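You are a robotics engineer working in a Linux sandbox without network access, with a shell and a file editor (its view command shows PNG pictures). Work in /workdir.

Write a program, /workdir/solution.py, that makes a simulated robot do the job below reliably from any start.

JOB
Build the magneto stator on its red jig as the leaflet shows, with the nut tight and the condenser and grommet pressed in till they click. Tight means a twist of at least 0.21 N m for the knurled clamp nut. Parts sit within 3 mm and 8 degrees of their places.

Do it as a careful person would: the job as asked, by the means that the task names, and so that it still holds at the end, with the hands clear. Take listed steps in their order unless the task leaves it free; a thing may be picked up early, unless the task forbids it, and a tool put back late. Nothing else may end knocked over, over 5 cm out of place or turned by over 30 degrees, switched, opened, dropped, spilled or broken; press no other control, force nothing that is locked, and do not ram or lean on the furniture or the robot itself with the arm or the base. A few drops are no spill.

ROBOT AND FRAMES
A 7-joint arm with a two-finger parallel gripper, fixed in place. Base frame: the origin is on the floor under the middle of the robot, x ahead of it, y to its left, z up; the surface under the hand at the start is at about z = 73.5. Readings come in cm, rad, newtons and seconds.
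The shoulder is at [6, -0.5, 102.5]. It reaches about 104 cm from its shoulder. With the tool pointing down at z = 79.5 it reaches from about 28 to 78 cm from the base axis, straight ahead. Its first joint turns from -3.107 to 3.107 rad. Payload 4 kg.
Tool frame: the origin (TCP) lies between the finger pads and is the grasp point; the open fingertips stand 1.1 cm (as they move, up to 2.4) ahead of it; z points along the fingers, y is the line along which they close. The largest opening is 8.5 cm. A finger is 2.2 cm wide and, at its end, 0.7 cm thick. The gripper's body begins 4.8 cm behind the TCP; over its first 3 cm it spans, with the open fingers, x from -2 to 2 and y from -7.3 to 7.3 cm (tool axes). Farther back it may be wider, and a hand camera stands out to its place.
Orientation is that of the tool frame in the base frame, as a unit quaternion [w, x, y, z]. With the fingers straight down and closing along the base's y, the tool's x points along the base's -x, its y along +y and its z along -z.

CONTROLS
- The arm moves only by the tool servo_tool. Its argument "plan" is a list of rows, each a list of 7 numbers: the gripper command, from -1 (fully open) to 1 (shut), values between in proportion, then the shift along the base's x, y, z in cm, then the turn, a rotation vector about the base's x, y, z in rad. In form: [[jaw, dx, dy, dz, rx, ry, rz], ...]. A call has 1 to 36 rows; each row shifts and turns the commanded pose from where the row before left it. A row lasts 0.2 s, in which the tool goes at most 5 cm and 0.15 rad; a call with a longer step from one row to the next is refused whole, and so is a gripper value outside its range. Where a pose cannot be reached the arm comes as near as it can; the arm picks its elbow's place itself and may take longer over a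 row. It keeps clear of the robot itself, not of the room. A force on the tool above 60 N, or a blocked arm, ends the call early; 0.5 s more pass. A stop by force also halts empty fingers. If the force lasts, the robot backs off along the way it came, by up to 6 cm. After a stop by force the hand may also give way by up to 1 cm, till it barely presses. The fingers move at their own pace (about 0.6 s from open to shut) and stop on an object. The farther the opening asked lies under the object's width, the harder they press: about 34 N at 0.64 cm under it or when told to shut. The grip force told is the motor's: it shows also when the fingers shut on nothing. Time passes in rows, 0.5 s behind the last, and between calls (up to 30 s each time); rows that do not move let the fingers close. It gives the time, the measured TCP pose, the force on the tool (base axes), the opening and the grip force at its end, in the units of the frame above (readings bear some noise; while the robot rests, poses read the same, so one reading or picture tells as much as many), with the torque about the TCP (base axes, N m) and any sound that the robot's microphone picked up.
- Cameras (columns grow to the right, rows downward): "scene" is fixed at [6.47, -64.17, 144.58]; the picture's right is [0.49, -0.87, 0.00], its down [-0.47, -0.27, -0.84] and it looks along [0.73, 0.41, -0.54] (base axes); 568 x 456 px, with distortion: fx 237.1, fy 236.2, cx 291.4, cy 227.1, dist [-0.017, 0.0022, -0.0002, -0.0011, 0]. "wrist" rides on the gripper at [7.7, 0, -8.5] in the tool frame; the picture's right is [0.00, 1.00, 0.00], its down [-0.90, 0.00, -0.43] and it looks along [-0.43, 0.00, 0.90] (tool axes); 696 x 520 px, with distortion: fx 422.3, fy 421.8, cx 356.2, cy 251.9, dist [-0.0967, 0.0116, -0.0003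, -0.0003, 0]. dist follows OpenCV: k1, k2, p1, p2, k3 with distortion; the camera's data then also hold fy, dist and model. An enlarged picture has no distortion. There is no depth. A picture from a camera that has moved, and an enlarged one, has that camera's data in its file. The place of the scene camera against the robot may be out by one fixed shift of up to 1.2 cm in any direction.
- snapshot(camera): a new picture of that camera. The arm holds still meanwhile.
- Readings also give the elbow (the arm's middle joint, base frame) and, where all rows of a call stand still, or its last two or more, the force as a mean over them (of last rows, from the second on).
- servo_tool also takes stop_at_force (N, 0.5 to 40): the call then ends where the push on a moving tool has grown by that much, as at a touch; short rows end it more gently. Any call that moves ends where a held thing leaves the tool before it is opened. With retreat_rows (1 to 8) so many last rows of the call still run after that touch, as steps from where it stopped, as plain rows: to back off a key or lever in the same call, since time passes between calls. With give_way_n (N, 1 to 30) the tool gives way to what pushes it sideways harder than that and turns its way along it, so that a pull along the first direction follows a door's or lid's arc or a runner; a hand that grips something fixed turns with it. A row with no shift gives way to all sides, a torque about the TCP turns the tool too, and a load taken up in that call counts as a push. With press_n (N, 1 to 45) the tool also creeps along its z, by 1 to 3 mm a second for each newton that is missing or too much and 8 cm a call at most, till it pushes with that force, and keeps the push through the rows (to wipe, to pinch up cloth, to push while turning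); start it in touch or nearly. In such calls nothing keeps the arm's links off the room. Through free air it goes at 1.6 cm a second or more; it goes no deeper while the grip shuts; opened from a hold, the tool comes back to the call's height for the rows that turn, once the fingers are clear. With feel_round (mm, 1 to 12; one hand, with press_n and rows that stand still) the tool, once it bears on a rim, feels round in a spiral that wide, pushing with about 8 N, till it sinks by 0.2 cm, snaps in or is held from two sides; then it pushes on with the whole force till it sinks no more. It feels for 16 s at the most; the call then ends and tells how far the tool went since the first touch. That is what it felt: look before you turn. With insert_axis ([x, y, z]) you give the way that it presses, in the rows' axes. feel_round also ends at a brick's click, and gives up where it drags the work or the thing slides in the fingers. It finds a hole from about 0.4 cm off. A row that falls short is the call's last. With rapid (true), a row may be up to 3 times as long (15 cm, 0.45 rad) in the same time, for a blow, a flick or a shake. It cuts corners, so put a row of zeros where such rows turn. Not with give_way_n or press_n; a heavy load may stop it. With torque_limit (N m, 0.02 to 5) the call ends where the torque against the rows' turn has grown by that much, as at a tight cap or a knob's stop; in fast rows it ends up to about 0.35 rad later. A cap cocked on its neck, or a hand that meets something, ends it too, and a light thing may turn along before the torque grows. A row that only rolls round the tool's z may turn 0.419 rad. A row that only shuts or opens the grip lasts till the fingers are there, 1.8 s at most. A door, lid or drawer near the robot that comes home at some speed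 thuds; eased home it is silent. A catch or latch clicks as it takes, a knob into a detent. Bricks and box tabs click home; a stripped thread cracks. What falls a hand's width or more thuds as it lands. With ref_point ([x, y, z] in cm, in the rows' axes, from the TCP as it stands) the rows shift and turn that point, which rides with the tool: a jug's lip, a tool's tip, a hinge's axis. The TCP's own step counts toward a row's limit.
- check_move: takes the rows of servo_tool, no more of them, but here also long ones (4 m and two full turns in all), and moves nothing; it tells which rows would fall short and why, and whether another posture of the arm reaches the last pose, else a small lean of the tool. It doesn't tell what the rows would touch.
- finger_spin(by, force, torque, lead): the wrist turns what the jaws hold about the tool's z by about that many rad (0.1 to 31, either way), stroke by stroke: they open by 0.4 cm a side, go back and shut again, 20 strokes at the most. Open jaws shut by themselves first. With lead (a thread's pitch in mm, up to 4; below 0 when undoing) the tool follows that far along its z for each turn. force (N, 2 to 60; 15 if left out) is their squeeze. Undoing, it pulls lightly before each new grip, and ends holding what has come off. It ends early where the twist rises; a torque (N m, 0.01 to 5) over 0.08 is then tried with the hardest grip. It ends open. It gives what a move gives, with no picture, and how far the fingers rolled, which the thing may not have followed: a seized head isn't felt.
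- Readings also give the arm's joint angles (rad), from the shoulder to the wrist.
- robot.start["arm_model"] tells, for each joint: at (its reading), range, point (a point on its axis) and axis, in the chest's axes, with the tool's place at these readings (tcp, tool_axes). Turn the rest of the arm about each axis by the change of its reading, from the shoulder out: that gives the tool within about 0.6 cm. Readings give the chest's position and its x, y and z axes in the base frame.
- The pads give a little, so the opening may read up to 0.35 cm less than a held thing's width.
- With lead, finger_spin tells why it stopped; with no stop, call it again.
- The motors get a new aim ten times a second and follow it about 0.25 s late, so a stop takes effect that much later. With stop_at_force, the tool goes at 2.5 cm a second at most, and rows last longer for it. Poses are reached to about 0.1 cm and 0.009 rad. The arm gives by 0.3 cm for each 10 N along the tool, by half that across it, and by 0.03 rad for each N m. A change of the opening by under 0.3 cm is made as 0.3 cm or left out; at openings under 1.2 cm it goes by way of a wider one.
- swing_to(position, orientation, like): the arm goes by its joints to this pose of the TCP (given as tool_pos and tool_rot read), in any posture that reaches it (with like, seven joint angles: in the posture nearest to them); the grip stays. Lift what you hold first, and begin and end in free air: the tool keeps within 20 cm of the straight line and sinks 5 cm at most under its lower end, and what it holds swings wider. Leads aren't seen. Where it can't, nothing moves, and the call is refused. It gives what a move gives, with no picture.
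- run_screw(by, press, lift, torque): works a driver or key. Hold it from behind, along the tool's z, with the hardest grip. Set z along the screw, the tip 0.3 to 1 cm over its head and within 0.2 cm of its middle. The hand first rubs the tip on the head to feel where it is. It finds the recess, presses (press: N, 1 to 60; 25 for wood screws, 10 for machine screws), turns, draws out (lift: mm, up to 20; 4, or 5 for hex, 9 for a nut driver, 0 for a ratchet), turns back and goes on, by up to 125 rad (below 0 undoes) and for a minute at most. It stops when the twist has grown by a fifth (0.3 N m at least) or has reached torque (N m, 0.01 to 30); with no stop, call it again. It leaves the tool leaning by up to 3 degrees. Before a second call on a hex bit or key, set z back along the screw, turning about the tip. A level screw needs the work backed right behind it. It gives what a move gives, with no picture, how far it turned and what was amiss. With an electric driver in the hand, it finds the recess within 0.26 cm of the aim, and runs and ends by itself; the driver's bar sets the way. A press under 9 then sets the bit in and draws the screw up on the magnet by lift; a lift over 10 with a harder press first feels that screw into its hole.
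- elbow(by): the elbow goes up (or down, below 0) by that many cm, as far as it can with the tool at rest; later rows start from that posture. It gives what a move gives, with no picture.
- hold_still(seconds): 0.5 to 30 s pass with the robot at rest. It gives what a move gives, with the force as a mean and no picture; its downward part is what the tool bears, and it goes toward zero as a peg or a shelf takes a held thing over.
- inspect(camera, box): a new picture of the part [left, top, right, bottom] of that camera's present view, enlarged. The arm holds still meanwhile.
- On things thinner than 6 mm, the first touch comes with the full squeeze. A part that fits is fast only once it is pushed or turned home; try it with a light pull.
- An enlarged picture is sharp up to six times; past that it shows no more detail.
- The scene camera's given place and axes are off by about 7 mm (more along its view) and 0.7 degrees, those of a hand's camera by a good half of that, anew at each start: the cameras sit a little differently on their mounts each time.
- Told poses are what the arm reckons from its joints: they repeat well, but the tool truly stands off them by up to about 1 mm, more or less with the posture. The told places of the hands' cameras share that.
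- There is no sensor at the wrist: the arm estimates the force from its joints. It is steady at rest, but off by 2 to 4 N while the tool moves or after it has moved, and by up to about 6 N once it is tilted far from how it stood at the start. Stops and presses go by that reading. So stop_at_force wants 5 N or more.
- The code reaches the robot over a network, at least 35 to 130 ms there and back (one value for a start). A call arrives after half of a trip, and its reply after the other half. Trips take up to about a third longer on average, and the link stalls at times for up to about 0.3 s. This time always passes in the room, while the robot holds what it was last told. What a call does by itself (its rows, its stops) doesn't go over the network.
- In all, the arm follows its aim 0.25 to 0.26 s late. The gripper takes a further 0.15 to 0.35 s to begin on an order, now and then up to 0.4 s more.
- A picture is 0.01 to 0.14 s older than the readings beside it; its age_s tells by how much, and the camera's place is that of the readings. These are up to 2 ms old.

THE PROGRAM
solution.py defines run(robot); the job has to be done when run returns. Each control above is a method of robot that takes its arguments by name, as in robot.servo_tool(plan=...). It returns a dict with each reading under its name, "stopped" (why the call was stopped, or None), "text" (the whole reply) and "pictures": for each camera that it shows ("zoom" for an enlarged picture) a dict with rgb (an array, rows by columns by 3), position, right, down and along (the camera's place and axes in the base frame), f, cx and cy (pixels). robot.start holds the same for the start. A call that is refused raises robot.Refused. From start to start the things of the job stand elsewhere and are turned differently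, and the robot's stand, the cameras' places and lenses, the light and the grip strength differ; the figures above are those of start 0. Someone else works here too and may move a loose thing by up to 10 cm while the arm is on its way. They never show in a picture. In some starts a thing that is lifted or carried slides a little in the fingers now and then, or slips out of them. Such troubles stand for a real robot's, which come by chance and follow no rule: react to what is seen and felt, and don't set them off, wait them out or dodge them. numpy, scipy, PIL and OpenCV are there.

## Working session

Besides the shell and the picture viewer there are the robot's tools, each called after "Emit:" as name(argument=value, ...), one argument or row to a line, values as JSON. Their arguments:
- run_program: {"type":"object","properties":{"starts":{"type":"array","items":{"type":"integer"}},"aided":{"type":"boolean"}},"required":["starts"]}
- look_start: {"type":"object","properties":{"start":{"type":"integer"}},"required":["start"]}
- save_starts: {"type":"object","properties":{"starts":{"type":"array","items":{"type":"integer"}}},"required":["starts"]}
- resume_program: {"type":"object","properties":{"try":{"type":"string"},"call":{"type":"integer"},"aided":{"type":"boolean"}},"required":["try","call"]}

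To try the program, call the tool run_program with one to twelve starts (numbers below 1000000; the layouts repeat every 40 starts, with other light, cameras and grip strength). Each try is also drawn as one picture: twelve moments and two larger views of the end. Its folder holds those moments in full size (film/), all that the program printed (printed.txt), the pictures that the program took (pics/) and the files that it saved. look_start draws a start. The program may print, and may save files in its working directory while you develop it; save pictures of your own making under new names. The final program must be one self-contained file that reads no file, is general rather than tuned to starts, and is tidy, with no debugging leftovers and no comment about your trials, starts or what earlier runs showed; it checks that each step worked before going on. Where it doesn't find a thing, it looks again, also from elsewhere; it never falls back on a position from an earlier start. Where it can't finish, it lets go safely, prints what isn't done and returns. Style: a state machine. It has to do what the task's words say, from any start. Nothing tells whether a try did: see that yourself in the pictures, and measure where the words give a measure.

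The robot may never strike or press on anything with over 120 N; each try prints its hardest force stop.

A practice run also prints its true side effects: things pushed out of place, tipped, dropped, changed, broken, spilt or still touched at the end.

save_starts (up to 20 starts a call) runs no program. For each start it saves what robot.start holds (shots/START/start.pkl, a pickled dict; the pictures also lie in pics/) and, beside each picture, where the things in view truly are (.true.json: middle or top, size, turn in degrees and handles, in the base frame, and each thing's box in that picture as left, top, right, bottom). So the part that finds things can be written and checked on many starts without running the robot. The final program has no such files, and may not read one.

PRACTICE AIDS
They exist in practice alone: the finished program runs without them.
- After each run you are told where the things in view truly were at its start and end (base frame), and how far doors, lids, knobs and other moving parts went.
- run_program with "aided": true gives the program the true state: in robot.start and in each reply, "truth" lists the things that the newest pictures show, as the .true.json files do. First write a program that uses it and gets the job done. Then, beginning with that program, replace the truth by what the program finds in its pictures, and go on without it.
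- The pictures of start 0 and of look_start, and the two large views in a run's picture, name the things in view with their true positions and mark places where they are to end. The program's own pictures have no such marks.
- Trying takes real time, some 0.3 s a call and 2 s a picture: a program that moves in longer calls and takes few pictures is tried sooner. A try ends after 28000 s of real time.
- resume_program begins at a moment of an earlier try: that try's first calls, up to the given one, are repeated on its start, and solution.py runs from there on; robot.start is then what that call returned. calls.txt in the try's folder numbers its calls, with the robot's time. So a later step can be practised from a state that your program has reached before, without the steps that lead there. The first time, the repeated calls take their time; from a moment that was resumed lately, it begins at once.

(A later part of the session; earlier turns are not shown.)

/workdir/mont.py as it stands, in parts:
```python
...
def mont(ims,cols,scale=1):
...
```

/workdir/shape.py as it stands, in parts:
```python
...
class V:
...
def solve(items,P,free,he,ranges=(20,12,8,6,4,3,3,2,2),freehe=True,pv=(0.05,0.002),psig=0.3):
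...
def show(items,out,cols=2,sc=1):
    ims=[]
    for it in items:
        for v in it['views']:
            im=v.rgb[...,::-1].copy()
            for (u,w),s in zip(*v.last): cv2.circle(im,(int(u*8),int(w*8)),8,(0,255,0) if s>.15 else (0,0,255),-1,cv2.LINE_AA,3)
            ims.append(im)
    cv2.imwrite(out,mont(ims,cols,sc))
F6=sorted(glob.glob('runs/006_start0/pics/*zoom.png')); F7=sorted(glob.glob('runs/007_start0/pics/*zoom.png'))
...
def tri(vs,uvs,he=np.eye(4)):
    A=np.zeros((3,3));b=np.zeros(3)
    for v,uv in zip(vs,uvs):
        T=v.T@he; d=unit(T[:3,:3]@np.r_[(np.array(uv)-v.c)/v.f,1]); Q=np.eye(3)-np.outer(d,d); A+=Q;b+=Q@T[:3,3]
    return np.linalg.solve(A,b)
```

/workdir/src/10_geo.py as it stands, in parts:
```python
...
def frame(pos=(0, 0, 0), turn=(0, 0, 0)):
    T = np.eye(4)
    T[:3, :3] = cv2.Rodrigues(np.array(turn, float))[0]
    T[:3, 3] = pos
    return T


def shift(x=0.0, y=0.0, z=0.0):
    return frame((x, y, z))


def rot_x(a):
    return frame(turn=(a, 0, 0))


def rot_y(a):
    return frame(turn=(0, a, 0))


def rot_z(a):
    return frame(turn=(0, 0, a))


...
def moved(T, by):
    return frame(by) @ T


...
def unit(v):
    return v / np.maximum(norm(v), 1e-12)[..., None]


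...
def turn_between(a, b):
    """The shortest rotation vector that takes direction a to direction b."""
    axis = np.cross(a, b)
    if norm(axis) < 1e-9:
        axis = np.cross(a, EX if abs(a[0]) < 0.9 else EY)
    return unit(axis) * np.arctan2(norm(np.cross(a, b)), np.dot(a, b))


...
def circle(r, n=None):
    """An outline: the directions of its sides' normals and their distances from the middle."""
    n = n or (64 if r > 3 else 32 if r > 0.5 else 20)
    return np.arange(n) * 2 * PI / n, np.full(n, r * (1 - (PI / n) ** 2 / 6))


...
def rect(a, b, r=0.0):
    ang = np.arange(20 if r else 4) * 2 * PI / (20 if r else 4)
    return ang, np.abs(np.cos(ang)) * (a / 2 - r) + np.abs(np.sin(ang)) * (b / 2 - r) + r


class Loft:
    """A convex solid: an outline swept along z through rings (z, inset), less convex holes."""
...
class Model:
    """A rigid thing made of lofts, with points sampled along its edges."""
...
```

View /workdir/v/a.png

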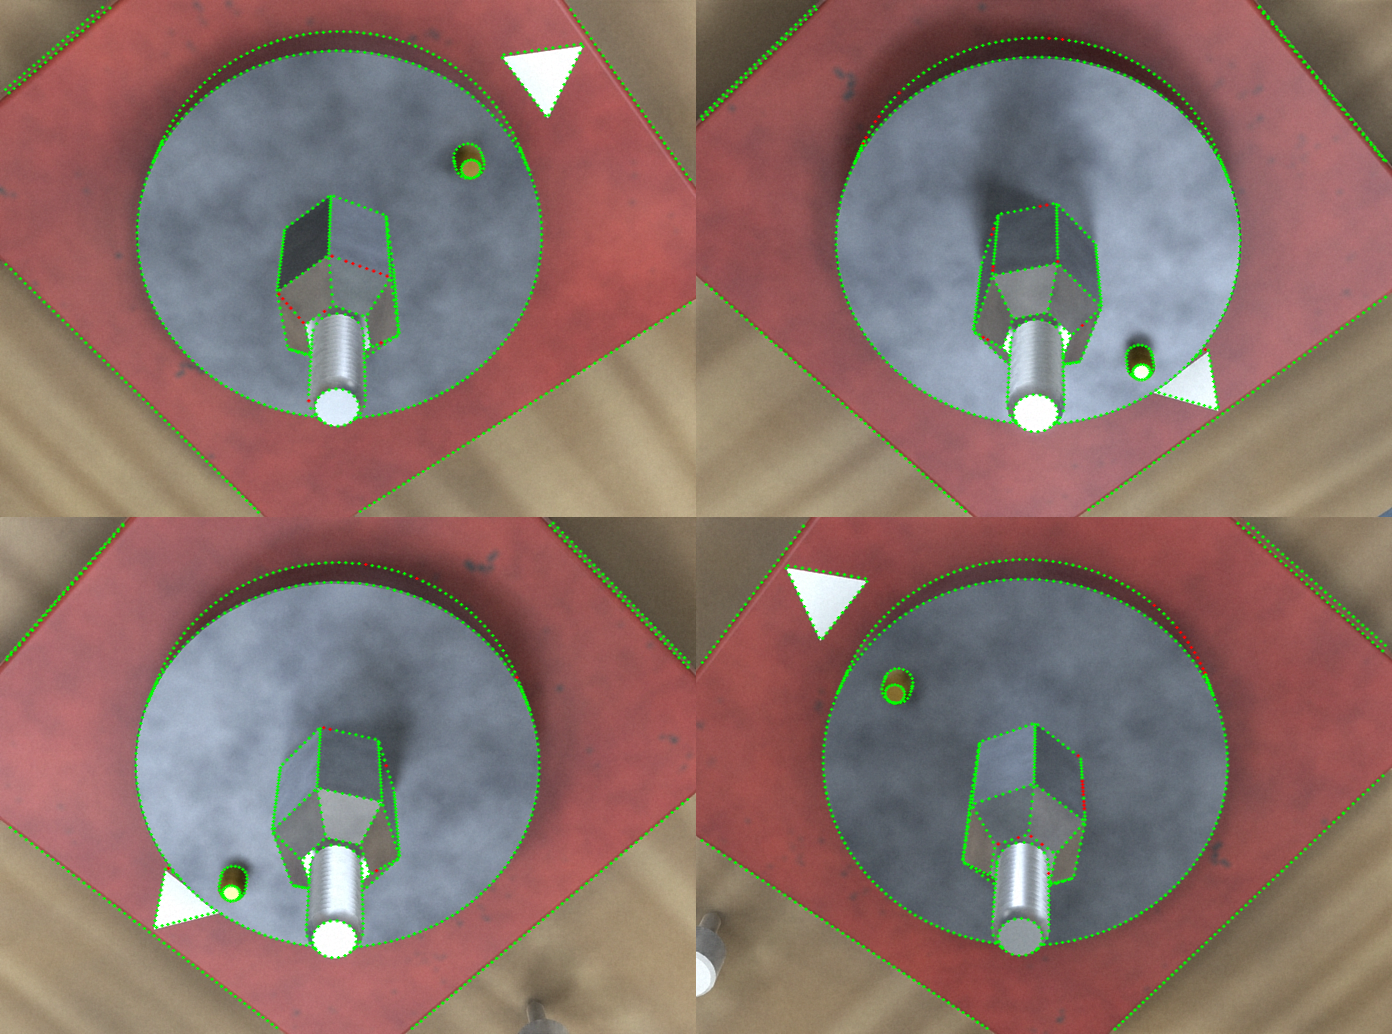

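View /workdir/v/b.png

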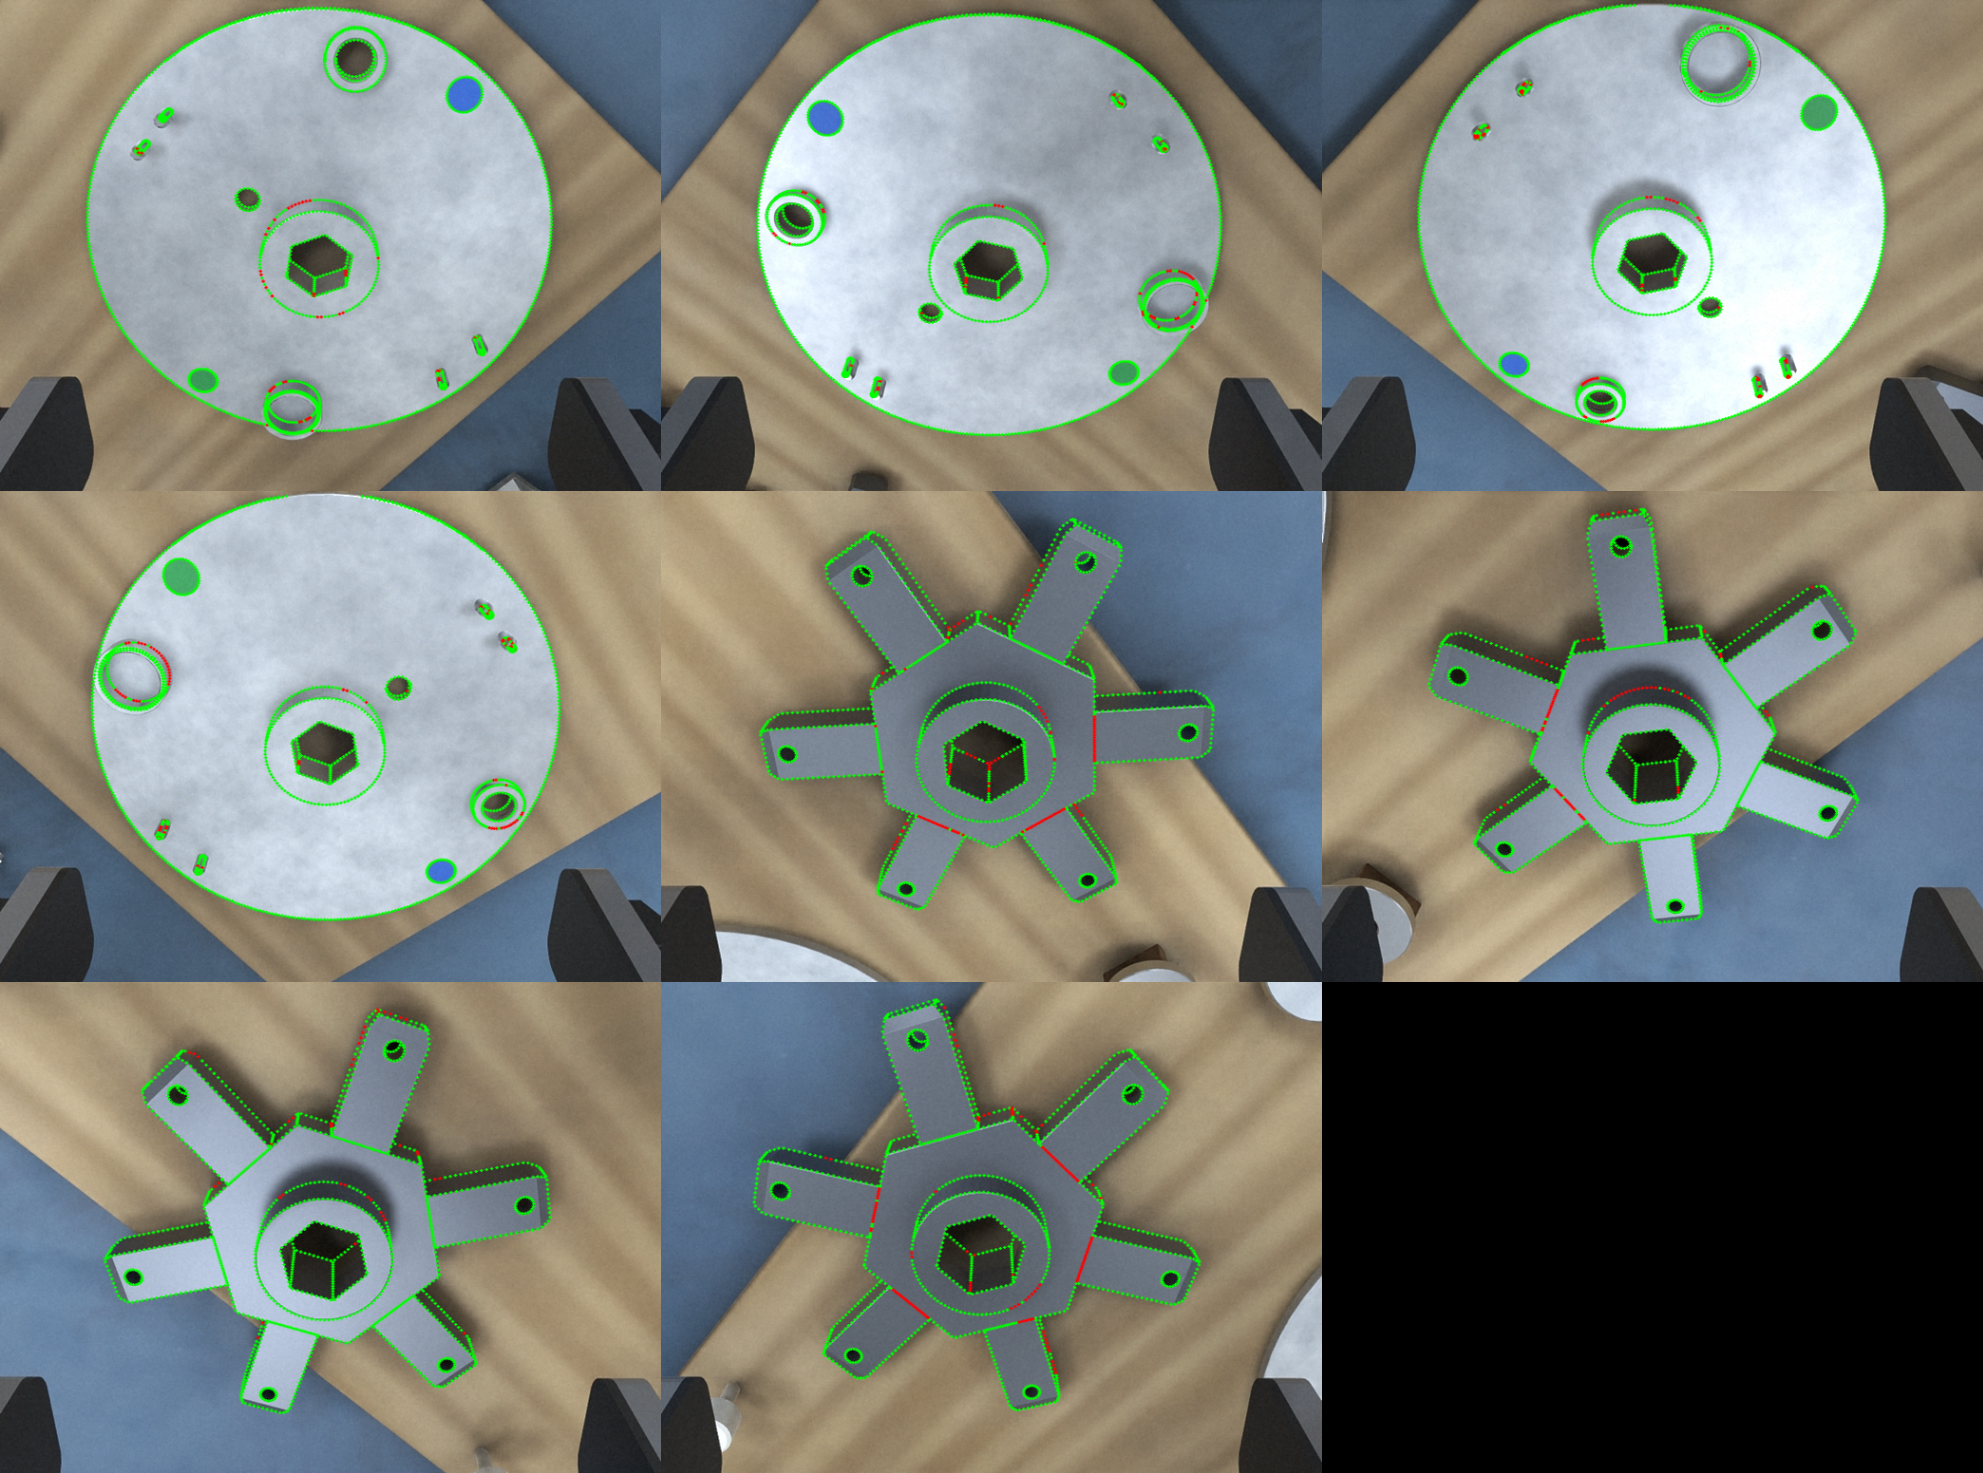

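```bash
cd /workdir; cat > m2.py <<'E'
from m1 import *
P1,he,_=pickle.load(open('m1.pkl','rb'))
AX=rot_y(PI/2)
def coil(P):
    h=P['L']/2; bore=Loft(None,rect(P['bh'],P['bw']),[-h,h],AX); b0=Loft(None,rect(P['bh'],P['bw']),[-h,h],AX,edged=False)
    f=rect(P['H'],P['W'],P['r'])
    return Model([Loft('black',f,[-h,-h+P['ft']],AX,[bore]),Loft('black',f,[h-P['ft'],h],AX,[b0]),Loft('w',rect(P['wh'],P['ww'],P['wr']),[-h+P['ft'],h-P['ft']],AX,[b0])],0.05)
def peg(P): return Model([Loft('white',circle(P['sr']),[(0,P['si']),P['s0'],P['hz']]),Loft('white',circle(P['hr']),[P['hz'],P['h1'],(2.2,P['hi'])])],0.05)
def washer(P): return Model([Loft('steel',circle(1.4),[0,P['w1'],(0.4,P['wi'])],holes=[Loft(None,circle(P['whr']),[0,P['w2']])])],0.05,marks=[(circle(P['whr2']),shift(z=0.4))])
def nut(P): return Model([Loft('brass',circle(P['nr']),[(-0.7,P['ni']),-0.6,0.6,(0.7,P['ni'])],holes=[Loft(None,circle(P['nh']),[-.7,.7])])],0.05)
def term(P): return Model([Loft('y',rect(P['ta'],P['tb'],P['tr']),[0,P['th']],holes=[Loft(None,circle(P['thr']),[0,P['th']],shift(0,s*P['td'])) for s in (1,-1)]),Loft('brass',rect(P['tx'],P['ty']),[P['th'],P['tt']])],0.05)
def pick(P): return Model([Loft('y',rect(P['pa'],P['pb'],P['pr']),[0,P['ph']],holes=[Loft(None,circle(P['phr']),[0,P['ph']],shift(0,s*P['pd'])) for s in (1,-1)]),Loft('steel',circle(P['pm']),[P['ph'],P['pt']])],0.05)
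def cond(P): return Model([Loft('steel',circle(P['cr']),[(0,P['ci0']),P['c0'],P['c1'],(P['c2'],P['ci1'])]),Loft('red',circle(P['rr']),[P['c2'],P['c3']]),Loft('brass',circle(P['pp']),[P['c3'],P['c4']])],0.05)
def grom(P): return Model([Loft('b',circle(P['gs']),[(0,P['gi0']),P['g0'],P['g1']]),Loft('b',circle(P['gr']),[(P['g1'],P['gi1']),P['g2'],P['g3'],(P['g4'],P['gi2'])])],0.05)
def rz(d): return rot_z(np.radians(d))
O=np.array([-0.09,-0.11,0])
def run(name,make,P,T,views,**kw):
    it=[dict(make=make,T=moved(T,O),views=views)]
    print('==',name)
    solve(it,P,[],he,ranges=(40,30,20,14),freehe=False,pv=(0.01,0.0005))
    solve(it,P,kw.pop('free',list(P)),he,ranges=(12,12,10,8,6,4,3,3),freehe=False,pv=(0.015,0.0005),psig=0.1)
    return it
if __name__=='__main__':
  I=[]
  vs=lambda k:[V(f) for f in F6[4*k:4*k+4]]
  I+=run('washer',washer,dict(w1=0.37,wi=0.03,whr=0.45,w2=0.35,whr2=0.5),shift(56.5,29.5,75.3),vs(3))
  I+=run('green',coil,dict(L=1.5,H=2.2,W=2.8,r=0.3,ft=0.1,bh=1.1,bw=1.5,wh=2.0,ww=2.6,wr=0.4),shift(60.3,-11.6,75.6)@rz(-90),vs(5))
  I+=run('term',term,dict(ta=1.3,tb=2.4,tr=0.2,th=1.2,thr=0.23,td=0.6,tx=0.8,ty=0.1,tt=1.9),shift(62.1,-21.3,74.5)@rz(-28+90),vs(6))
  I+=run('peg',peg,dict(sr=0.2,si=0.02,s0=0.1,hz=1.3,hr=0.6,h1=2.13,hi=0.07),shift(57.1,-14.6,74.5),vs(7))
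  show(I,'v/a.png',4,0.7); I=[]
  I+=run('pick',pick,dict(pa=1.3,pb=2.8,pr=0.3,ph=1.4,phr=0.23,pd=0.9,pm=0.3,pt=1.5),shift(73.2,-11.1,74.5)@rz(-65+90),vs(8))
  v=vs(9); a=tri(v,(np.array([(308,818),(612,847),(1116,1008),(1776,1004)])-[(0,724),(487,724),(974,724),(1461,724)])/.7,he); print(a)
  c=np.array([73.2,-3.1,75.25]); d=a-O-c; d[2]=0; d=unit(d)
  I+=run('cond',cond,dict(cr=0.75,ci0=0.08,c0=0.1,c1=2.4,c2=2.5,ci1=0.1,rr=0.62,c3=2.58,pp=0.13,c4=3.0),frame(c-d*1.5,turn_between(EZ,d)),v)
  I+=run('cu',coil,dict(L=1.5,H=2.2,W=2.8,r=0.3,ft=0.1,bh=1.1,bw=1.5,wh=2.0,ww=2.6,wr=0.4),shift(52.7,-32.8,74.9)@rz(86)@rot_x(PI/2),vs(10))
  v=[V(f) for f in F7[13:15]]; a=tri(v,(np.array([(352,284),(842,163)])-[(0,0),(487,0)])/.7,he); print(a)
  I+=run('grom',grom,dict(gs=0.5,gi0=0.12,g0=0.2,g1=0.7,gr=0.85,gi1=0.1,g2=0.8,g3=1.4,g4=1.5,gi2=0.1),frame(np.r_[a[:2],75.0]-O,(PI,0,0)),v)
  show(I,'v/b.png',4,0.7)
E
time python3 m2.py
```

```text
== washer
support [0.99 1.   1.   1.  ]
he [ 0.189 -0.279  0.503] [ 0.0009 -0.0001 -0.0016]
{}
[56.418 29.391 75.24 ] [ 0.07 -0.61  0.13] dv [[-0.0, -0.0, -0.0], [-0.01, -0.01, -0.0], [-0.0, -0.0, -0.0], [-0.01, -0.01, -0.0]]
support [0.9  0.99 0.99 0.95]
he [ 0.189 -0.279  0.503] [ 0.0009 -0.0001 -0.0016]
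{'w1': (0.117, 0.039), 'wi': (0.025, 0.001), 'whr': (0.45, 0.1), 'w2': (0.35, 0.1), 'whr2': (0.507, 0.001)}
[56.416 29.392 75.226] [-0.04 -0.08  0.38] dv [[-0.0, -0.02, -0.01], [-0.01, -0.01, -0.0], [-0.0, -0.01, -0.02], [-0.01, -0.02, -0.0]]
== green
support [1. 1. 1. 1.]
he [ 0.189 -0.279  0.503] [ 0.0009 -0.0001 -0.0016]
{}
[ 60.195 -11.716  75.562] [ -0.11   0.15 -89.58] dv [[-0.01, 0.0, 0.0], [0.01, 0.0, 0.0], [-0.0, 0.0, 0.0], [0.0, 0.01, -0.0]]
support [0.83 0.82 0.95 0.94]
he [ 0.189 -0.279  0.503] [ 0.0009 -0.0001 -0.0016]
{'L': (1.489, 0.002), 'H': (2.303, 0.006), 'W': (2.806, 0.004), 'r': (0.457, 0.007), 'ft': (0.071, 0.001), 'bh': (1.003, 0.007), 'bw': (1.491, 0.005), 'wh': (1.854, 0.009), 'ww': (2.503, 0.006), 'wr': (0.046, 0.012)}
[ 60.195 -11.714  75.52 ] [ -0.25   0.09 -89.53] dv [[-0.0, -0.01, 0.0], [0.0, -0.0, 0.01], [-0.0, 0.0, -0.0], [-0.01, 0.01, -0.01]]
== term
support [0.99 1.   0.99 1.  ]
he [ 0.189 -0.279  0.503] [ 0.0009 -0.0001 -0.0016]
{}
[ 61.99  -21.391  74.533] [5.000e-02 5.000e-02 6.206e+01] dv [[-0.02, 0.0, 0.0], [0.01, 0.0, -0.0], [-0.01, -0.0, -0.0], [-0.0, -0.01, -0.0]]
support [1.   0.99 1.   1.  ]
he [ 0.189 -0.279  0.503] [ 0.0009 -0.0001 -0.0016]
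{'ta': (1.286, 0.002), 'tb': (2.386, 0.004), 'tr': (0.2, 0.004), 'th': (1.284, 0.005), 'thr': (0.233, 0.001), 'td': (0.6, 0.001), 'tx': (0.795, 0.004), 'ty': (0.1, 0.002), 'tt': (1.896, 0.006)}
[ 61.989 -21.393  74.474] [-1.000e-02  8.000e-02  6.215e+01] dv [[-0.02, 0.01, 0.0], [0.01, 0.0, -0.0], [-0.01, 0.0, -0.01], [-0.0, -0.01, 0.0]]
== peg
support [1.   1.   1.   0.99]
he [ 0.189 -0.279  0.503] [ 0.0009 -0.0001 -0.0016]
{}
[ 56.992 -14.695  74.489] [-0.44 -0.21 -0.06] dv [[0.0, 0.0, 0.0], [-0.0, -0.0, 0.0], [-0.0, 0.01, 0.0], [-0.01, -0.0, 0.0]]
support [0.86 0.95 0.94 0.91]
he [ 0.189 -0.279  0.503] [ 0.0009 -0.0001 -0.0016]
{'sr': (0.203, 0.008), 'si': (0.042, 0.009), 's0': (0.099, 0.027), 'hz': (1.232, 0.006), 'hr': (0.601, 0.001), 'h1': (2.075, 0.004), 'hi': (0.068, 0.002)}
[ 56.987 -14.689  74.528] [-0.06  0.05 -1.59] dv [[-0.0, -0.0, -0.0], [-0.0, 0.0, -0.0], [-0.0, 0.01, 0.0], [-0.02, -0.01, 0.0]]
== pick
support [1. 1. 1. 1.]
he [ 0.189 -0.279  0.503] [ 0.0009 -0.0001 -0.0016]
{}
[ 73.103 -11.19   74.431] [-0.   -0.45 25.3 ] dv [[0.01, -0.01, -0.0], [-0.0, 0.0, -0.0], [0.02, -0.0, -0.0], [0.0, -0.01, -0.0]]
support [0.94 0.95 0.99 0.97]
he [ 0.189 -0.279  0.503] [ 0.0009 -0.0001 -0.0016]
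{'pa': (1.287, 0.002), 'pb': (2.785, 0.004), 'pr': (0.3, 0.004), 'ph': (1.394, 0.005), 'phr': (0.233, 0.001), 'pd': (0.901, 0.002), 'pm': (0.298, 0.001), 'pt': (1.472, 0.006)}
[ 73.088 -11.192  74.452] [2.000e-02 2.000e-02 2.522e+01] dv [[0.01, -0.01, 0.01], [-0.0, 0.01, -0.0], [0.02, 0.0, -0.01], [0.0, -0.01, 0.01]]
[73.01436955 -1.71554909 75.32792811]
== cond
support [0.95 0.99 0.97 0.9 ]
he [ 0.189 -0.279  0.503] [ 0.0009 -0.0001 -0.0016]
{}
[73.165 -4.652 75.354] [-90.55   8.09  11.91] dv [[-0.01, 0.02, 0.01], [0.0, 0.02, 0.01], [-0.01, 0.01, 0.01], [0.0, 0.02, 0.01]]
support [0.91 0.88 0.86 0.82]
he [ 0.189 -0.279  0.503] [ 0.0009 -0.0001 -0.0016]
{'cr': (0.8, 0.001), 'ci0': (0.137, 0.005), 'c0': (0.089, 0.002), 'c1': (2.49, 0.004), 'c2': (2.57, 0.004), 'ci1': (0.17, 0.008), 'rr': (0.651, 0.003), 'c3': (2.617, 0.004), 'pp': (0.153, 0.002), 'c4': (2.981, 0.005)}
[73.148 -4.679 75.267] [-89.84   7.28  10.76] dv [[-0.01, 0.01, -0.0], [-0.01, -0.0, 0.01], [-0.01, -0.01, -0.01], [0.01, 0.0, 0.0]]
== cu
support [0.71 0.8  0.76 0.8 ]
he [ 0.189 -0.279  0.503] [ 0.0009 -0.0001 -0.0016]
{}
[ 52.624 -32.912  74.887] [67.91 63.48 67.43] dv [[0.01, -0.0, -0.0], [-0.0, -0.0, -0.0], [0.01, -0.0, -0.0], [0.0, -0.0, -0.0]]
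support [0.49 0.53 0.51 0.49]
he [ 0.189 -0.279  0.503] [ 0.0009 -0.0001 -0.0016]
{'L': (1.501, 0.003), 'H': (2.105, 0.005), 'W': (2.805, 0.01), 'r': (0.241, 0.021), 'ft': (0.092, 0.002), 'bh': (1.121, 0.005), 'bw': (1.471, 0.01), 'wh': (1.963, 0.007), 'ww': (2.641, 0.014), 'wr': (0.521, 0.016)}
[ 52.617 -32.914  74.888] [66.89 63.   67.86] dv [[0.01, -0.0, -0.02], [0.0, 0.01, 0.0], [0.01, -0.01, 0.0], [0.01, 0.0, 0.01]]
[ 66.97040427 -33.56342374  75.10657148]
== grom
support [1. 1.]
he [ 0.189 -0.279  0.503] [ 0.0009 -0.0001 -0.0016]
{}
[ 66.952 -33.56   75.124] [-179.63   -1.99   -0.45] dv [[-0.0, 0.0, 0.0], [0.0, 0.0, -0.0]]
support [0.92 0.95]
he [ 0.189 -0.279  0.503] [ 0.0009 -0.0001 -0.0016]
{'gs': (0.5, 0.003), 'gi0': (0.102, 0.004), 'g0': (0.184, 0.011), 'g1': (0.63, 0.008), 'gr': (0.846, 0.003), 'gi1': (0.089, 0.003), 'g2': (0.753, 0.007), 'g3': (1.454, 0.011), 'g4': (1.5, 0.1), 'gi2': (0.1, 0.1)}
[ 66.959 -33.555  75.097] [-1.7975e+02 -2.9700e+00 -1.0000e-02] dv [[0.0, 0.01, -0.0], [0.01, -0.0, -0.0]]
real	0m4.114s
user	0m5.295s
sys	0m0.132s
```

View /workdir/v/a.png

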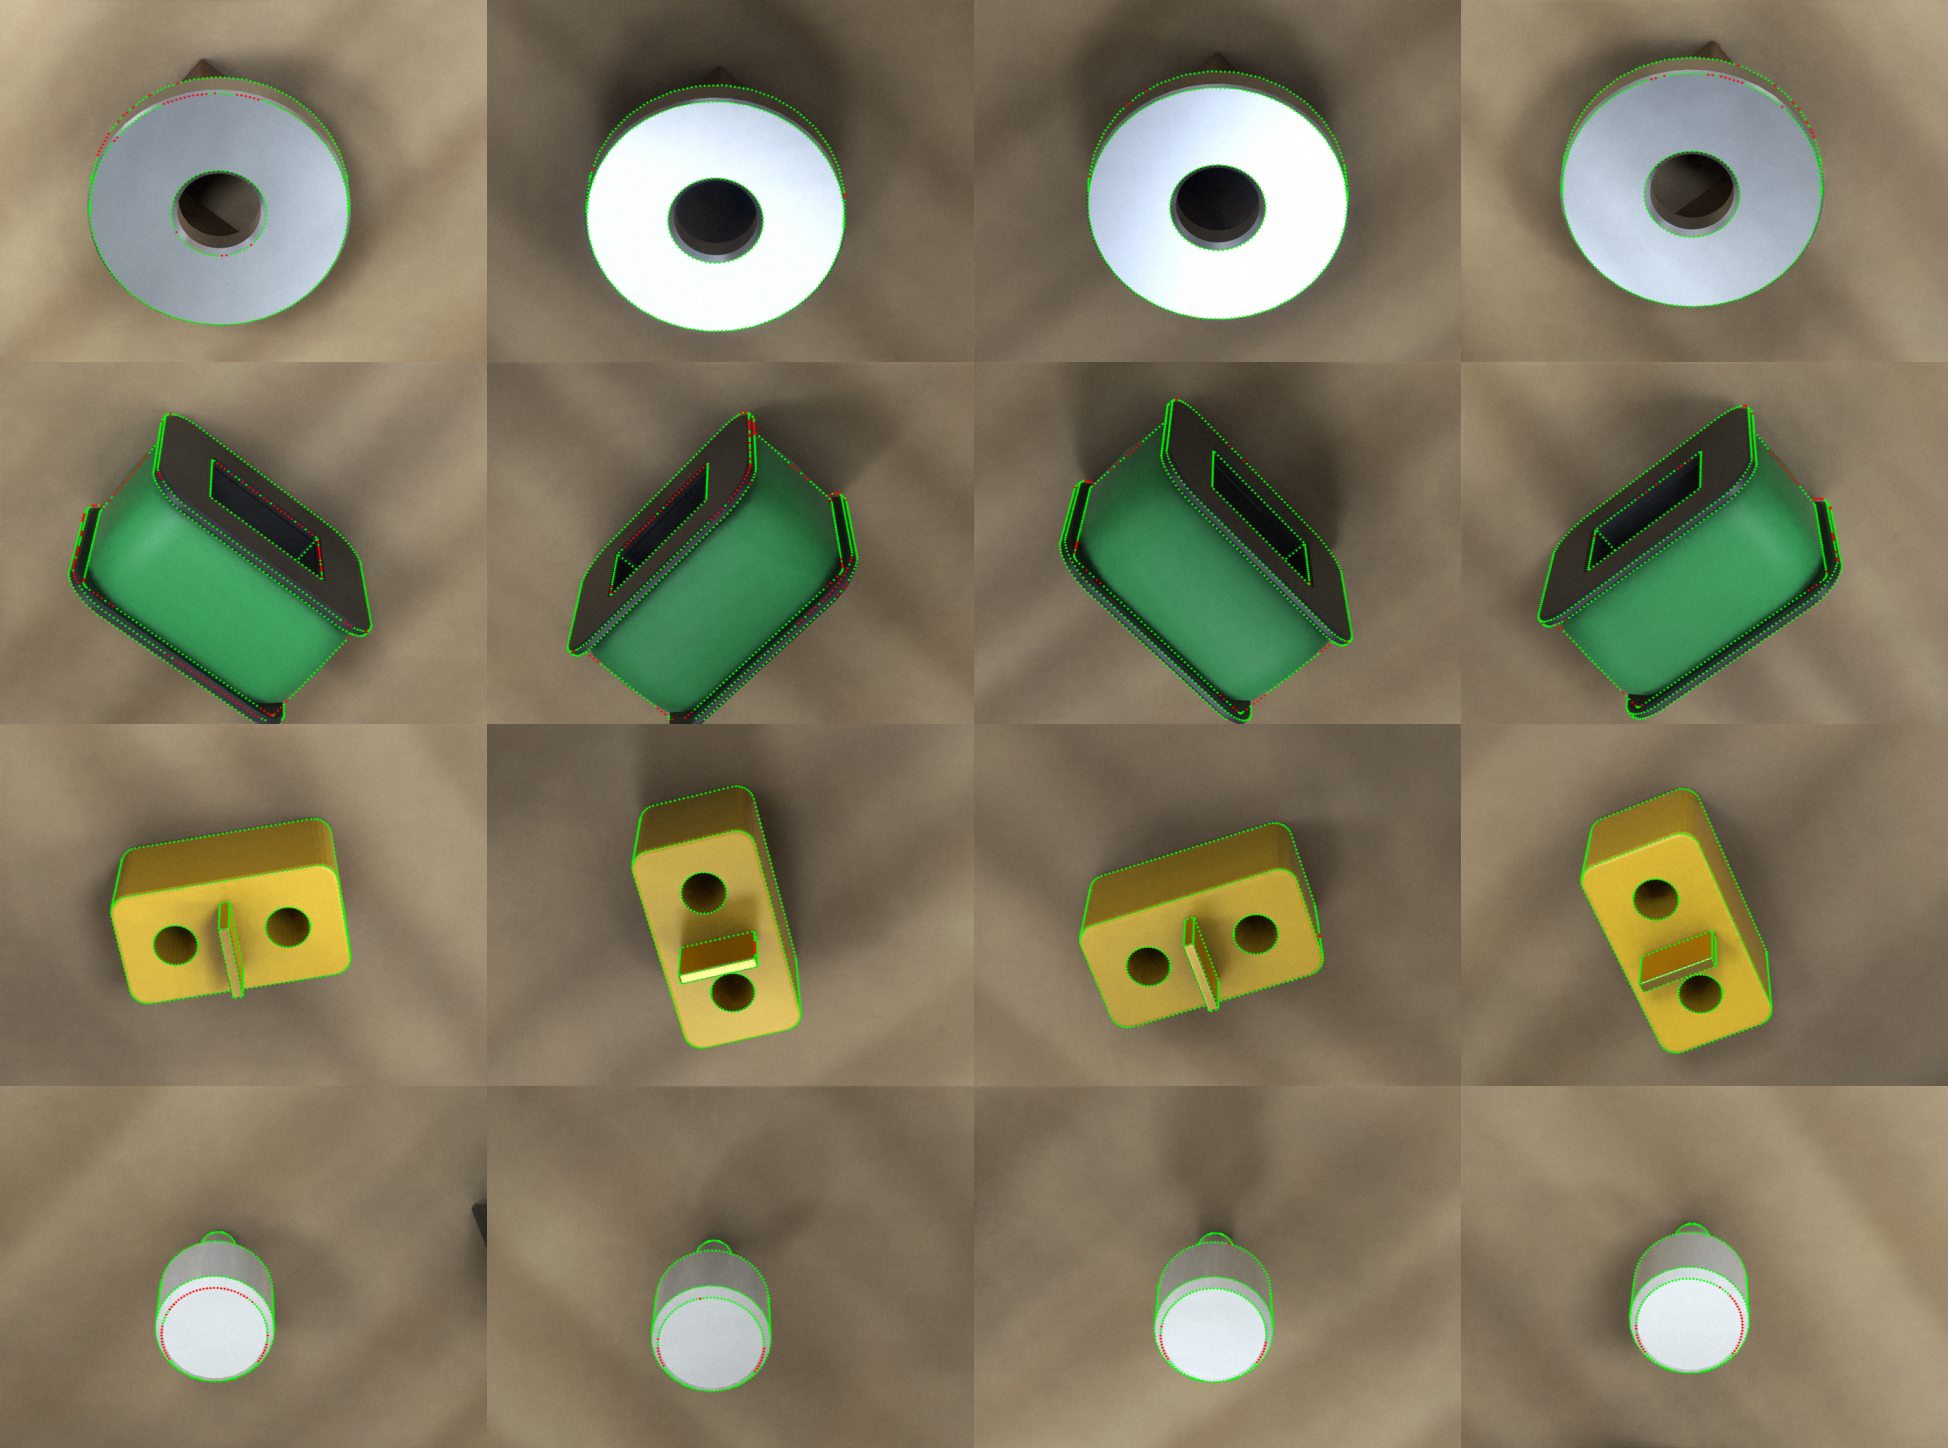

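View /workdir/v/b.png

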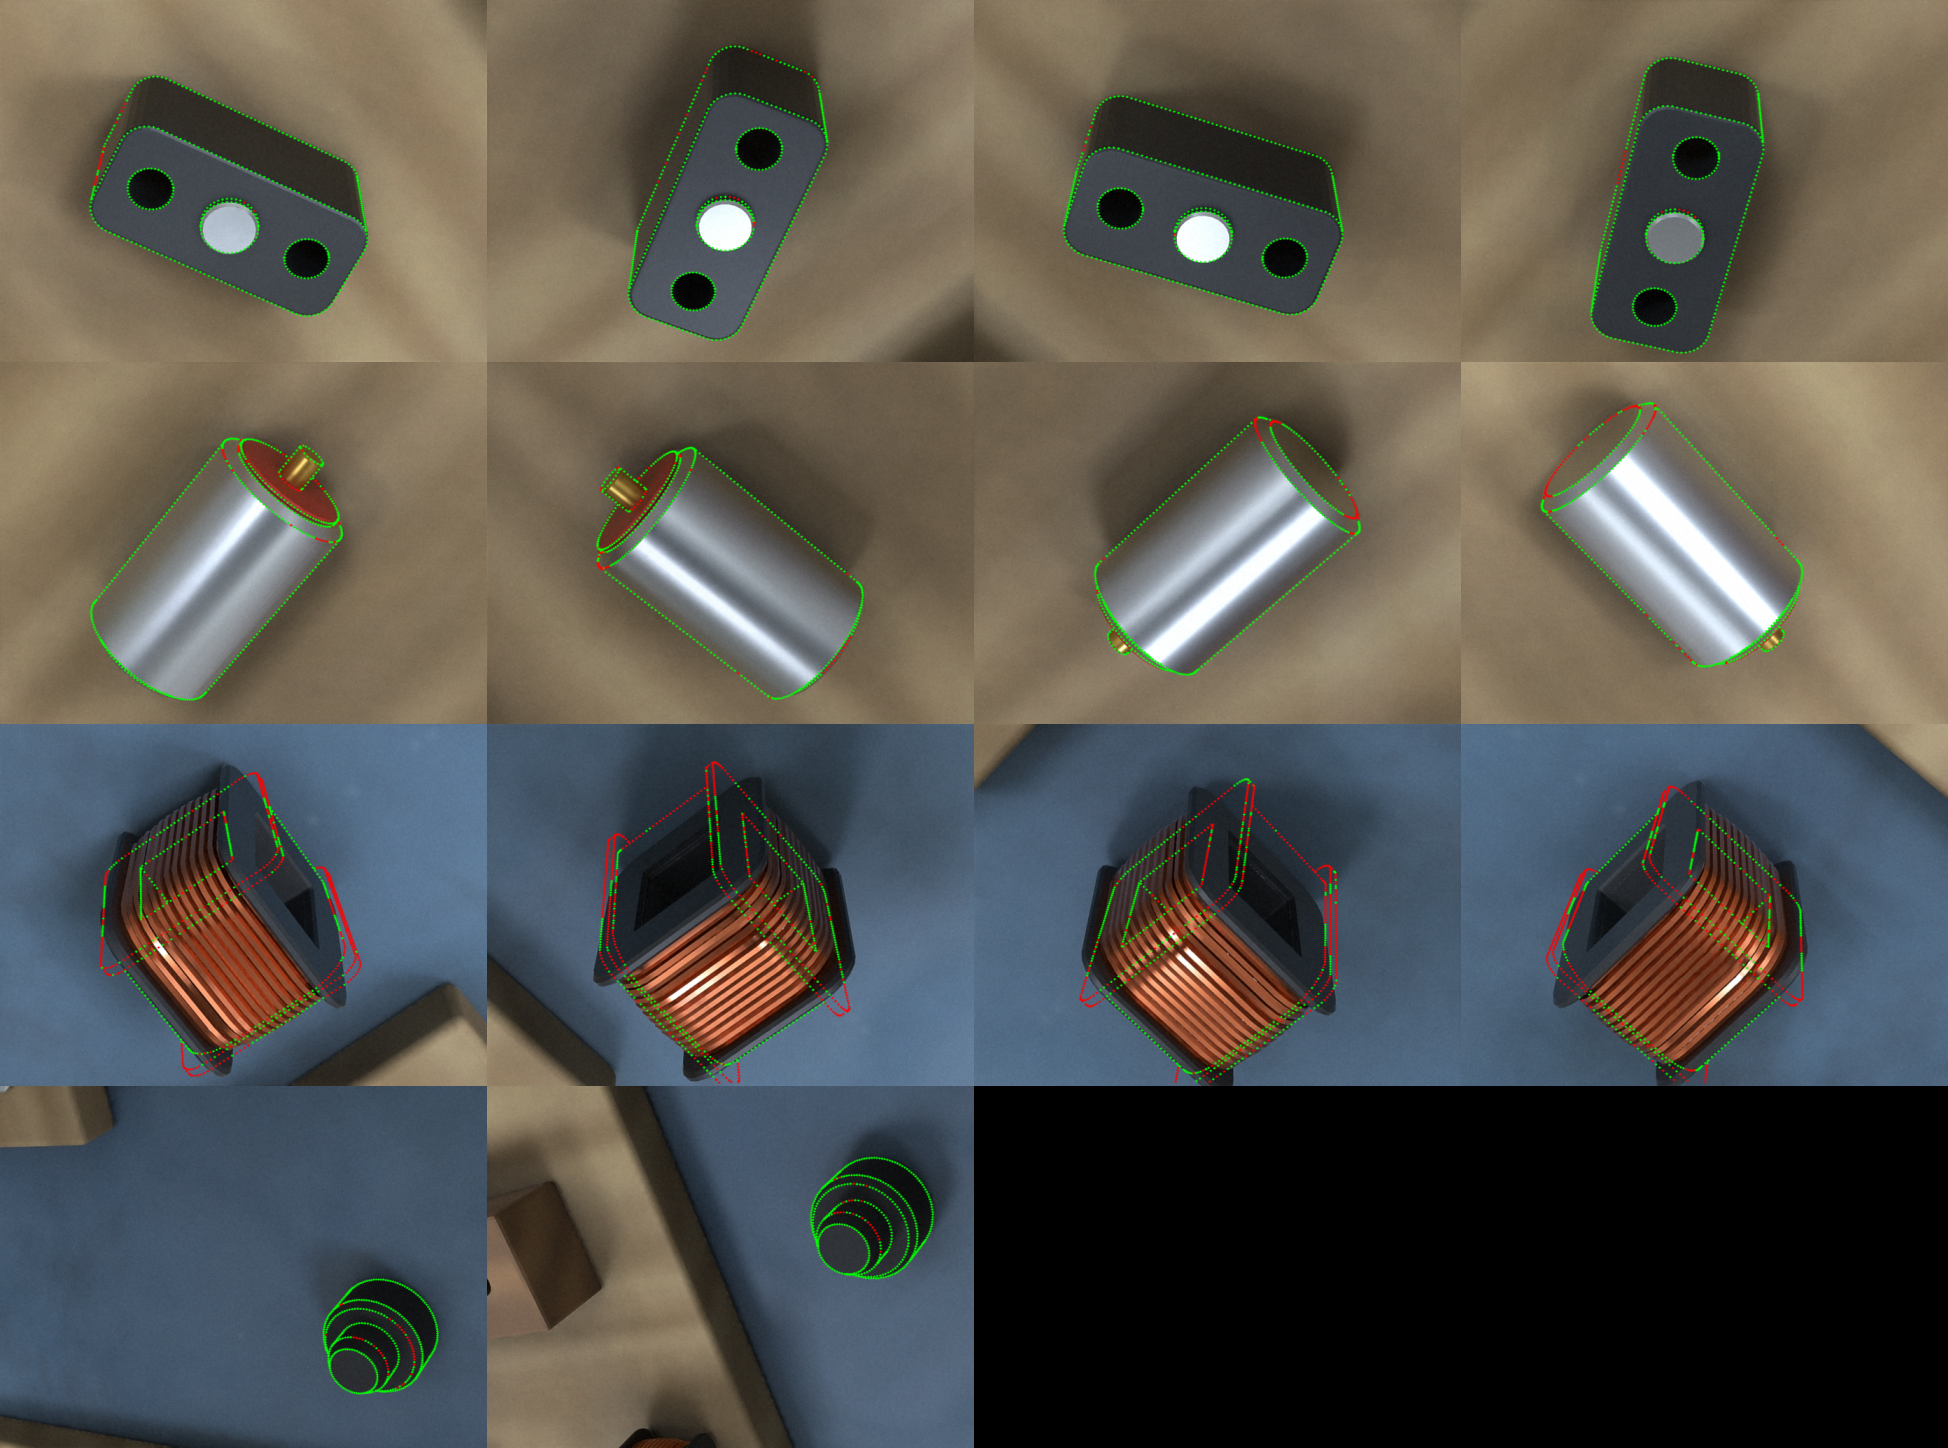

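```bash
cd /workdir; cat > m3.py <<'E'
from m2 import *
Ms=[]
for s in range(40):
    d=pickle.load(open(f'shots/{s}/start.pkl','rb')); p=d['pictures']['wrist']; q=d['tool_rot']
    T=np.eye(4);T[:3,:3]=Rotation.from_quat([*q[1:],q[0]]).as_matrix();T[:3,3]=d['tool_pos']
    C=np.eye(4);C[:3,:3]=Rotation.from_matrix(np.array([p['right'],p['down'],p['along']]).T).as_matrix();C[:3,3]=p['position']
    Ms.append(inv(T)@C)
Ms=np.array(Ms); print(Ms.mean(0).round(4)); print(Ms.std(0).round(4))
import collections
for s in range(40):
    th={}
    for c in ('scene','wrist'):
        for t in json.load(open(f'shots/{s}/pics/000_{c}.true.json'))['things']: th[(t['name'],tuple(t['centre']))]=t
    g=lambda n:[t for t in th.values() if t['name']==n][0]
    pl=g('stator back plate'); w=g('thick clamp washer')
    sm=np.array([t['centre'] for t in th.values() if 'plate' not in t['name']]); rel=sm-pl['centre']+[7,23.5,0]
    print(s,pl['centre'],pl['yaw'],(np.array(w['centre'])-pl['centre']).round(1),'rel x',rel[:,0].min().round(1),rel[:,0].max().round(1),'y',rel[:,1].min().round(1),rel[:,1].max().round(1),'rmax',np.hypot(sm[:,0]-6,sm[:,1]).max().round(1), 'rmin',np.hypot(sm[:,0]-6,sm[:,1]).min().round(1))
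im=cv2.imread(F7[7]); 
g=lambda im:(255*(im/255.)**0.55).astype(np.uint8)
cv2.imwrite('v/a.png',mont([g(cv2.imread(F7[k])) for k in (5,7,9,12)],2,1.3))
E
python3 m3.py
```

```text
[[ 4.0000e-04 -9.0270e-01 -4.3030e-01  7.6898e+00]
 [ 1.0000e+00  4.0000e-04  2.0000e-04  2.7000e-03]
 [ 0.0000e+00 -4.3030e-01  9.0270e-01 -8.4795e+00]
 [ 0.0000e+00  0.0000e+00  0.0000e+00  1.0000e+00]]
[[0.0011 0.0005 0.001  0.0777]
 [0.     0.0011 0.001  0.066 ]
 [0.001  0.001  0.0005 0.0496]
 [0.     0.     0.     0.    ]]
0 [70.0, 25.5, 75.1] -90.0 [-13.5   4.    0.4] rel x -13.6 15.2 y -34.8 27.5 rmax 72.3 rmin 45.7
1 [65.0, 30.5, 75.1] -90.0 [-13.5   4.    0.4] rel x -16.7 15.8 y -33.6 27.5 rmax 71.3 rmin 35.9
2 [65.0, 40.5, 75.1] -90.0 [-13.5   4.    0.4] rel x -15.7 14.8 y -32.5 27.5 rmax 67.5 rmin 38.9
3 [65.0, 20.5, 75.1] -90.0 [-13.5   4.    0.4] rel x -12.5 13.2 y -34.9 27.5 rmax 69.6 rmin 44.5
4 [65.0, 35.5, 75.1] -90.0 [-13.5   4.    0.4] rel x -16.7 15.0 y -34.5 27.5 rmax 67.4 rmin 35.5
5 [65.0, 20.5, 75.1] -90.0 [-13.5   4.    0.4] rel x -15.2 15.4 y -34.4 27.5 rmax 75.2 rmin 37.8
6 [70.0, 35.5, 75.1] -90.0 [-13.5   4.    0.4] rel x -16.0 17.2 y -32.5 27.5 rmax 75.7 rmin 41.4
7 [65.0, 30.5, 75.1] -90.0 [-13.5   4.    0.4] rel x -16.1 12.1 y -34.3 27.5 rmax 66.6 rmin 35.9
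8 [70.0, 30.5, 75.1] -90.0 [-13.5   4.    0.4] rel x -16.9 16.3 y -32.4 27.5 rmax 76.8 rmin 42.9
9 [65.0, 25.5, 75.1] -90.0 [-13.5   4.    0.4] rel x -16.2 17.1 y -33.9 27.5 rmax 75.3 rmin 37.4
10 [70.0, 30.5, 75.1] -90.0 [-13.5   4.    0.4] rel x -16.8 16.5 y -33.7 27.5 rmax 76.0 rmin 41.4
11 [65.0, 30.5, 75.1] -90.0 [-13.5   4.    0.4] rel x -16.3 15.2 y -33.8 27.5 rmax 67.4 rmin 38.6
12 [68.0, 34.9, 75.1] 180.0 [-16.5   4.6   0.4] rel x -18.3 13.7 y -33.6 28.1 rmax 68.8 rmin 41.4
13 [65.0, 35.5, 75.1] -90.0 [-13.5   4.    0.4] rel x -14.8 12.8 y -33.9 27.5 rmax 67.5 rmin 37.2
14 [70.0, 25.5, 75.1] -90.0 [-13.5   4.    0.4] rel x -20.3 22.6 y -34.2 27.5 rmax 84.6 rmin 37.9
15 [65.0, 40.5, 75.1] -90.0 [-13.5   4.    0.4] rel x -13.9 15.0 y -34.8 27.5 rmax 71.3 rmin 39.1
16 [65.1, 15.4, 75.1] -167.0 [-13.6   9.1   0.4] rel x -14.2 14.9 y -27.6 32.6 rmax 74.2 rmin 40.4
17 [65.0, 40.5, 75.1] -90.0 [-13.5   4.    0.4] rel x -19.2 14.6 y -34.4 27.5 rmax 69.7 rmin 34.8
18 [67.4, 34.0, 75.1] 177.0 [-10.9   5.5   0.4] rel x -14.0 17.2 y -32.6 29.0 rmax 72.9 rmin 40.5
19 [65.0, 20.5, 75.1] -90.0 [-13.5   4.    0.4] rel x -15.9 16.2 y -34.3 27.5 rmax 72.2 rmin 36.6
20 [70.0, 40.5, 75.1] -90.0 [-13.5   4.    0.4] rel x -15.6 17.3 y -34.3 27.5 rmax 75.4 rmin 42.2
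21 [65.0, 40.5, 75.1] -90.0 [-13.5   4.    0.4] rel x -20.4 15.4 y -34.1 27.5 rmax 69.1 rmin 38.9
22 [70.0, 35.5, 75.1] -90.0 [-13.5   4.    0.4] rel x -16.2 11.9 y -34.6 27.5 rmax 72.4 rmin 41.3
23 [65.0, 10.5, 75.1] -90.0 [-13.5   4.    0.4] rel x -12.4 14.4 y -34.0 27.5 rmax 79.7 rmin 40.2
24 [65.0, 35.5, 75.1] -90.0 [-13.5   4.    0.4] rel x -16.0 15.2 y -34.3 27.5 rmax 68.5 rmin 36.3
25 [65.0, 30.5, 75.1] -90.0 [-13.5   4.    0.4] rel x -11.0 14.2 y -34.0 27.5 rmax 70.4 rmin 41.8
26 [65.0, 25.5, 75.1] -90.0 [-13.5   4.    0.4] rel x -14.6 14.9 y -34.4 27.5 rmax 67.5 rmin 38.5
27 [65.0, 0.5, 75.1] -90.0 [-13.5   4.    0.4] rel x -16.1 18.1 y -33.1 27.5 rmax 78.2 rmin 41.8
28 [65.0, 30.5, 75.1] -90.0 [-13.5   4.    0.4] rel x -16.9 15.2 y -34.3 27.5 rmax 69.3 rmin 35.1
29 [65.0, 20.5, 75.1] -90.0 [-13.5   4.    0.4] rel x -14.2 17.8 y -34.2 27.5 rmax 72.4 rmin 38.1
30 [70.0, 25.5, 75.1] -90.0 [-13.5   4.    0.4] rel x -13.1 15.4 y -35.3 27.5 rmax 76.5 rmin 44.5
31 [65.0, 30.5, 75.1] -90.0 [-13.5   4.    0.4] rel x -15.5 18.1 y -34.0 27.5 rmax 72.3 rmin 37.4
32 [65.0, 30.5, 75.1] -90.0 [-13.5   4.    0.4] rel x -15.5 14.7 y -34.5 27.5 rmax 72.1 rmin 36.8
33 [67.5, -31.5, 75.1] -135.0 [-6.7 12.4  0.4] rel x -39.2 0.3 y -19.1 35.9 rmax 81.6 rmin 43.9
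34 [65.0, 30.5, 75.1] -90.0 [-13.5   4.    0.4] rel x -15.5 15.4 y -34.0 27.5 rmax 67.4 rmin 38.8
35 [65.0, 30.5, 75.1] -90.0 [-13.5   4.    0.4] rel x -15.0 14.7 y -33.8 27.5 rmax 68.2 rmin 38.0
36 [65.0, 30.5, 75.1] -90.0 [-13.5   4.    0.4] rel x -14.8 15.4 y -30.3 27.5 rmax 69.0 rmin 39.4
37 [70.0, 30.5, 75.1] -90.0 [-13.5   4.    0.4] rel x -15.8 17.3 y -34.2 27.5 rmax 77.3 rmin 41.9
38 [70.9, 21.5, 75.1] 0.0 [-14.4   8.    0.4] rel x -17.7 14.3 y -29.8 31.5 rmax 72.7 rmin 41.4
39 [65.0, 35.5, 75.1] -90.0 [-13.5   4.    0.4] rel x -16.3 17.5 y -35.2 27.5 rmax 72.4 rmin 36.0
```

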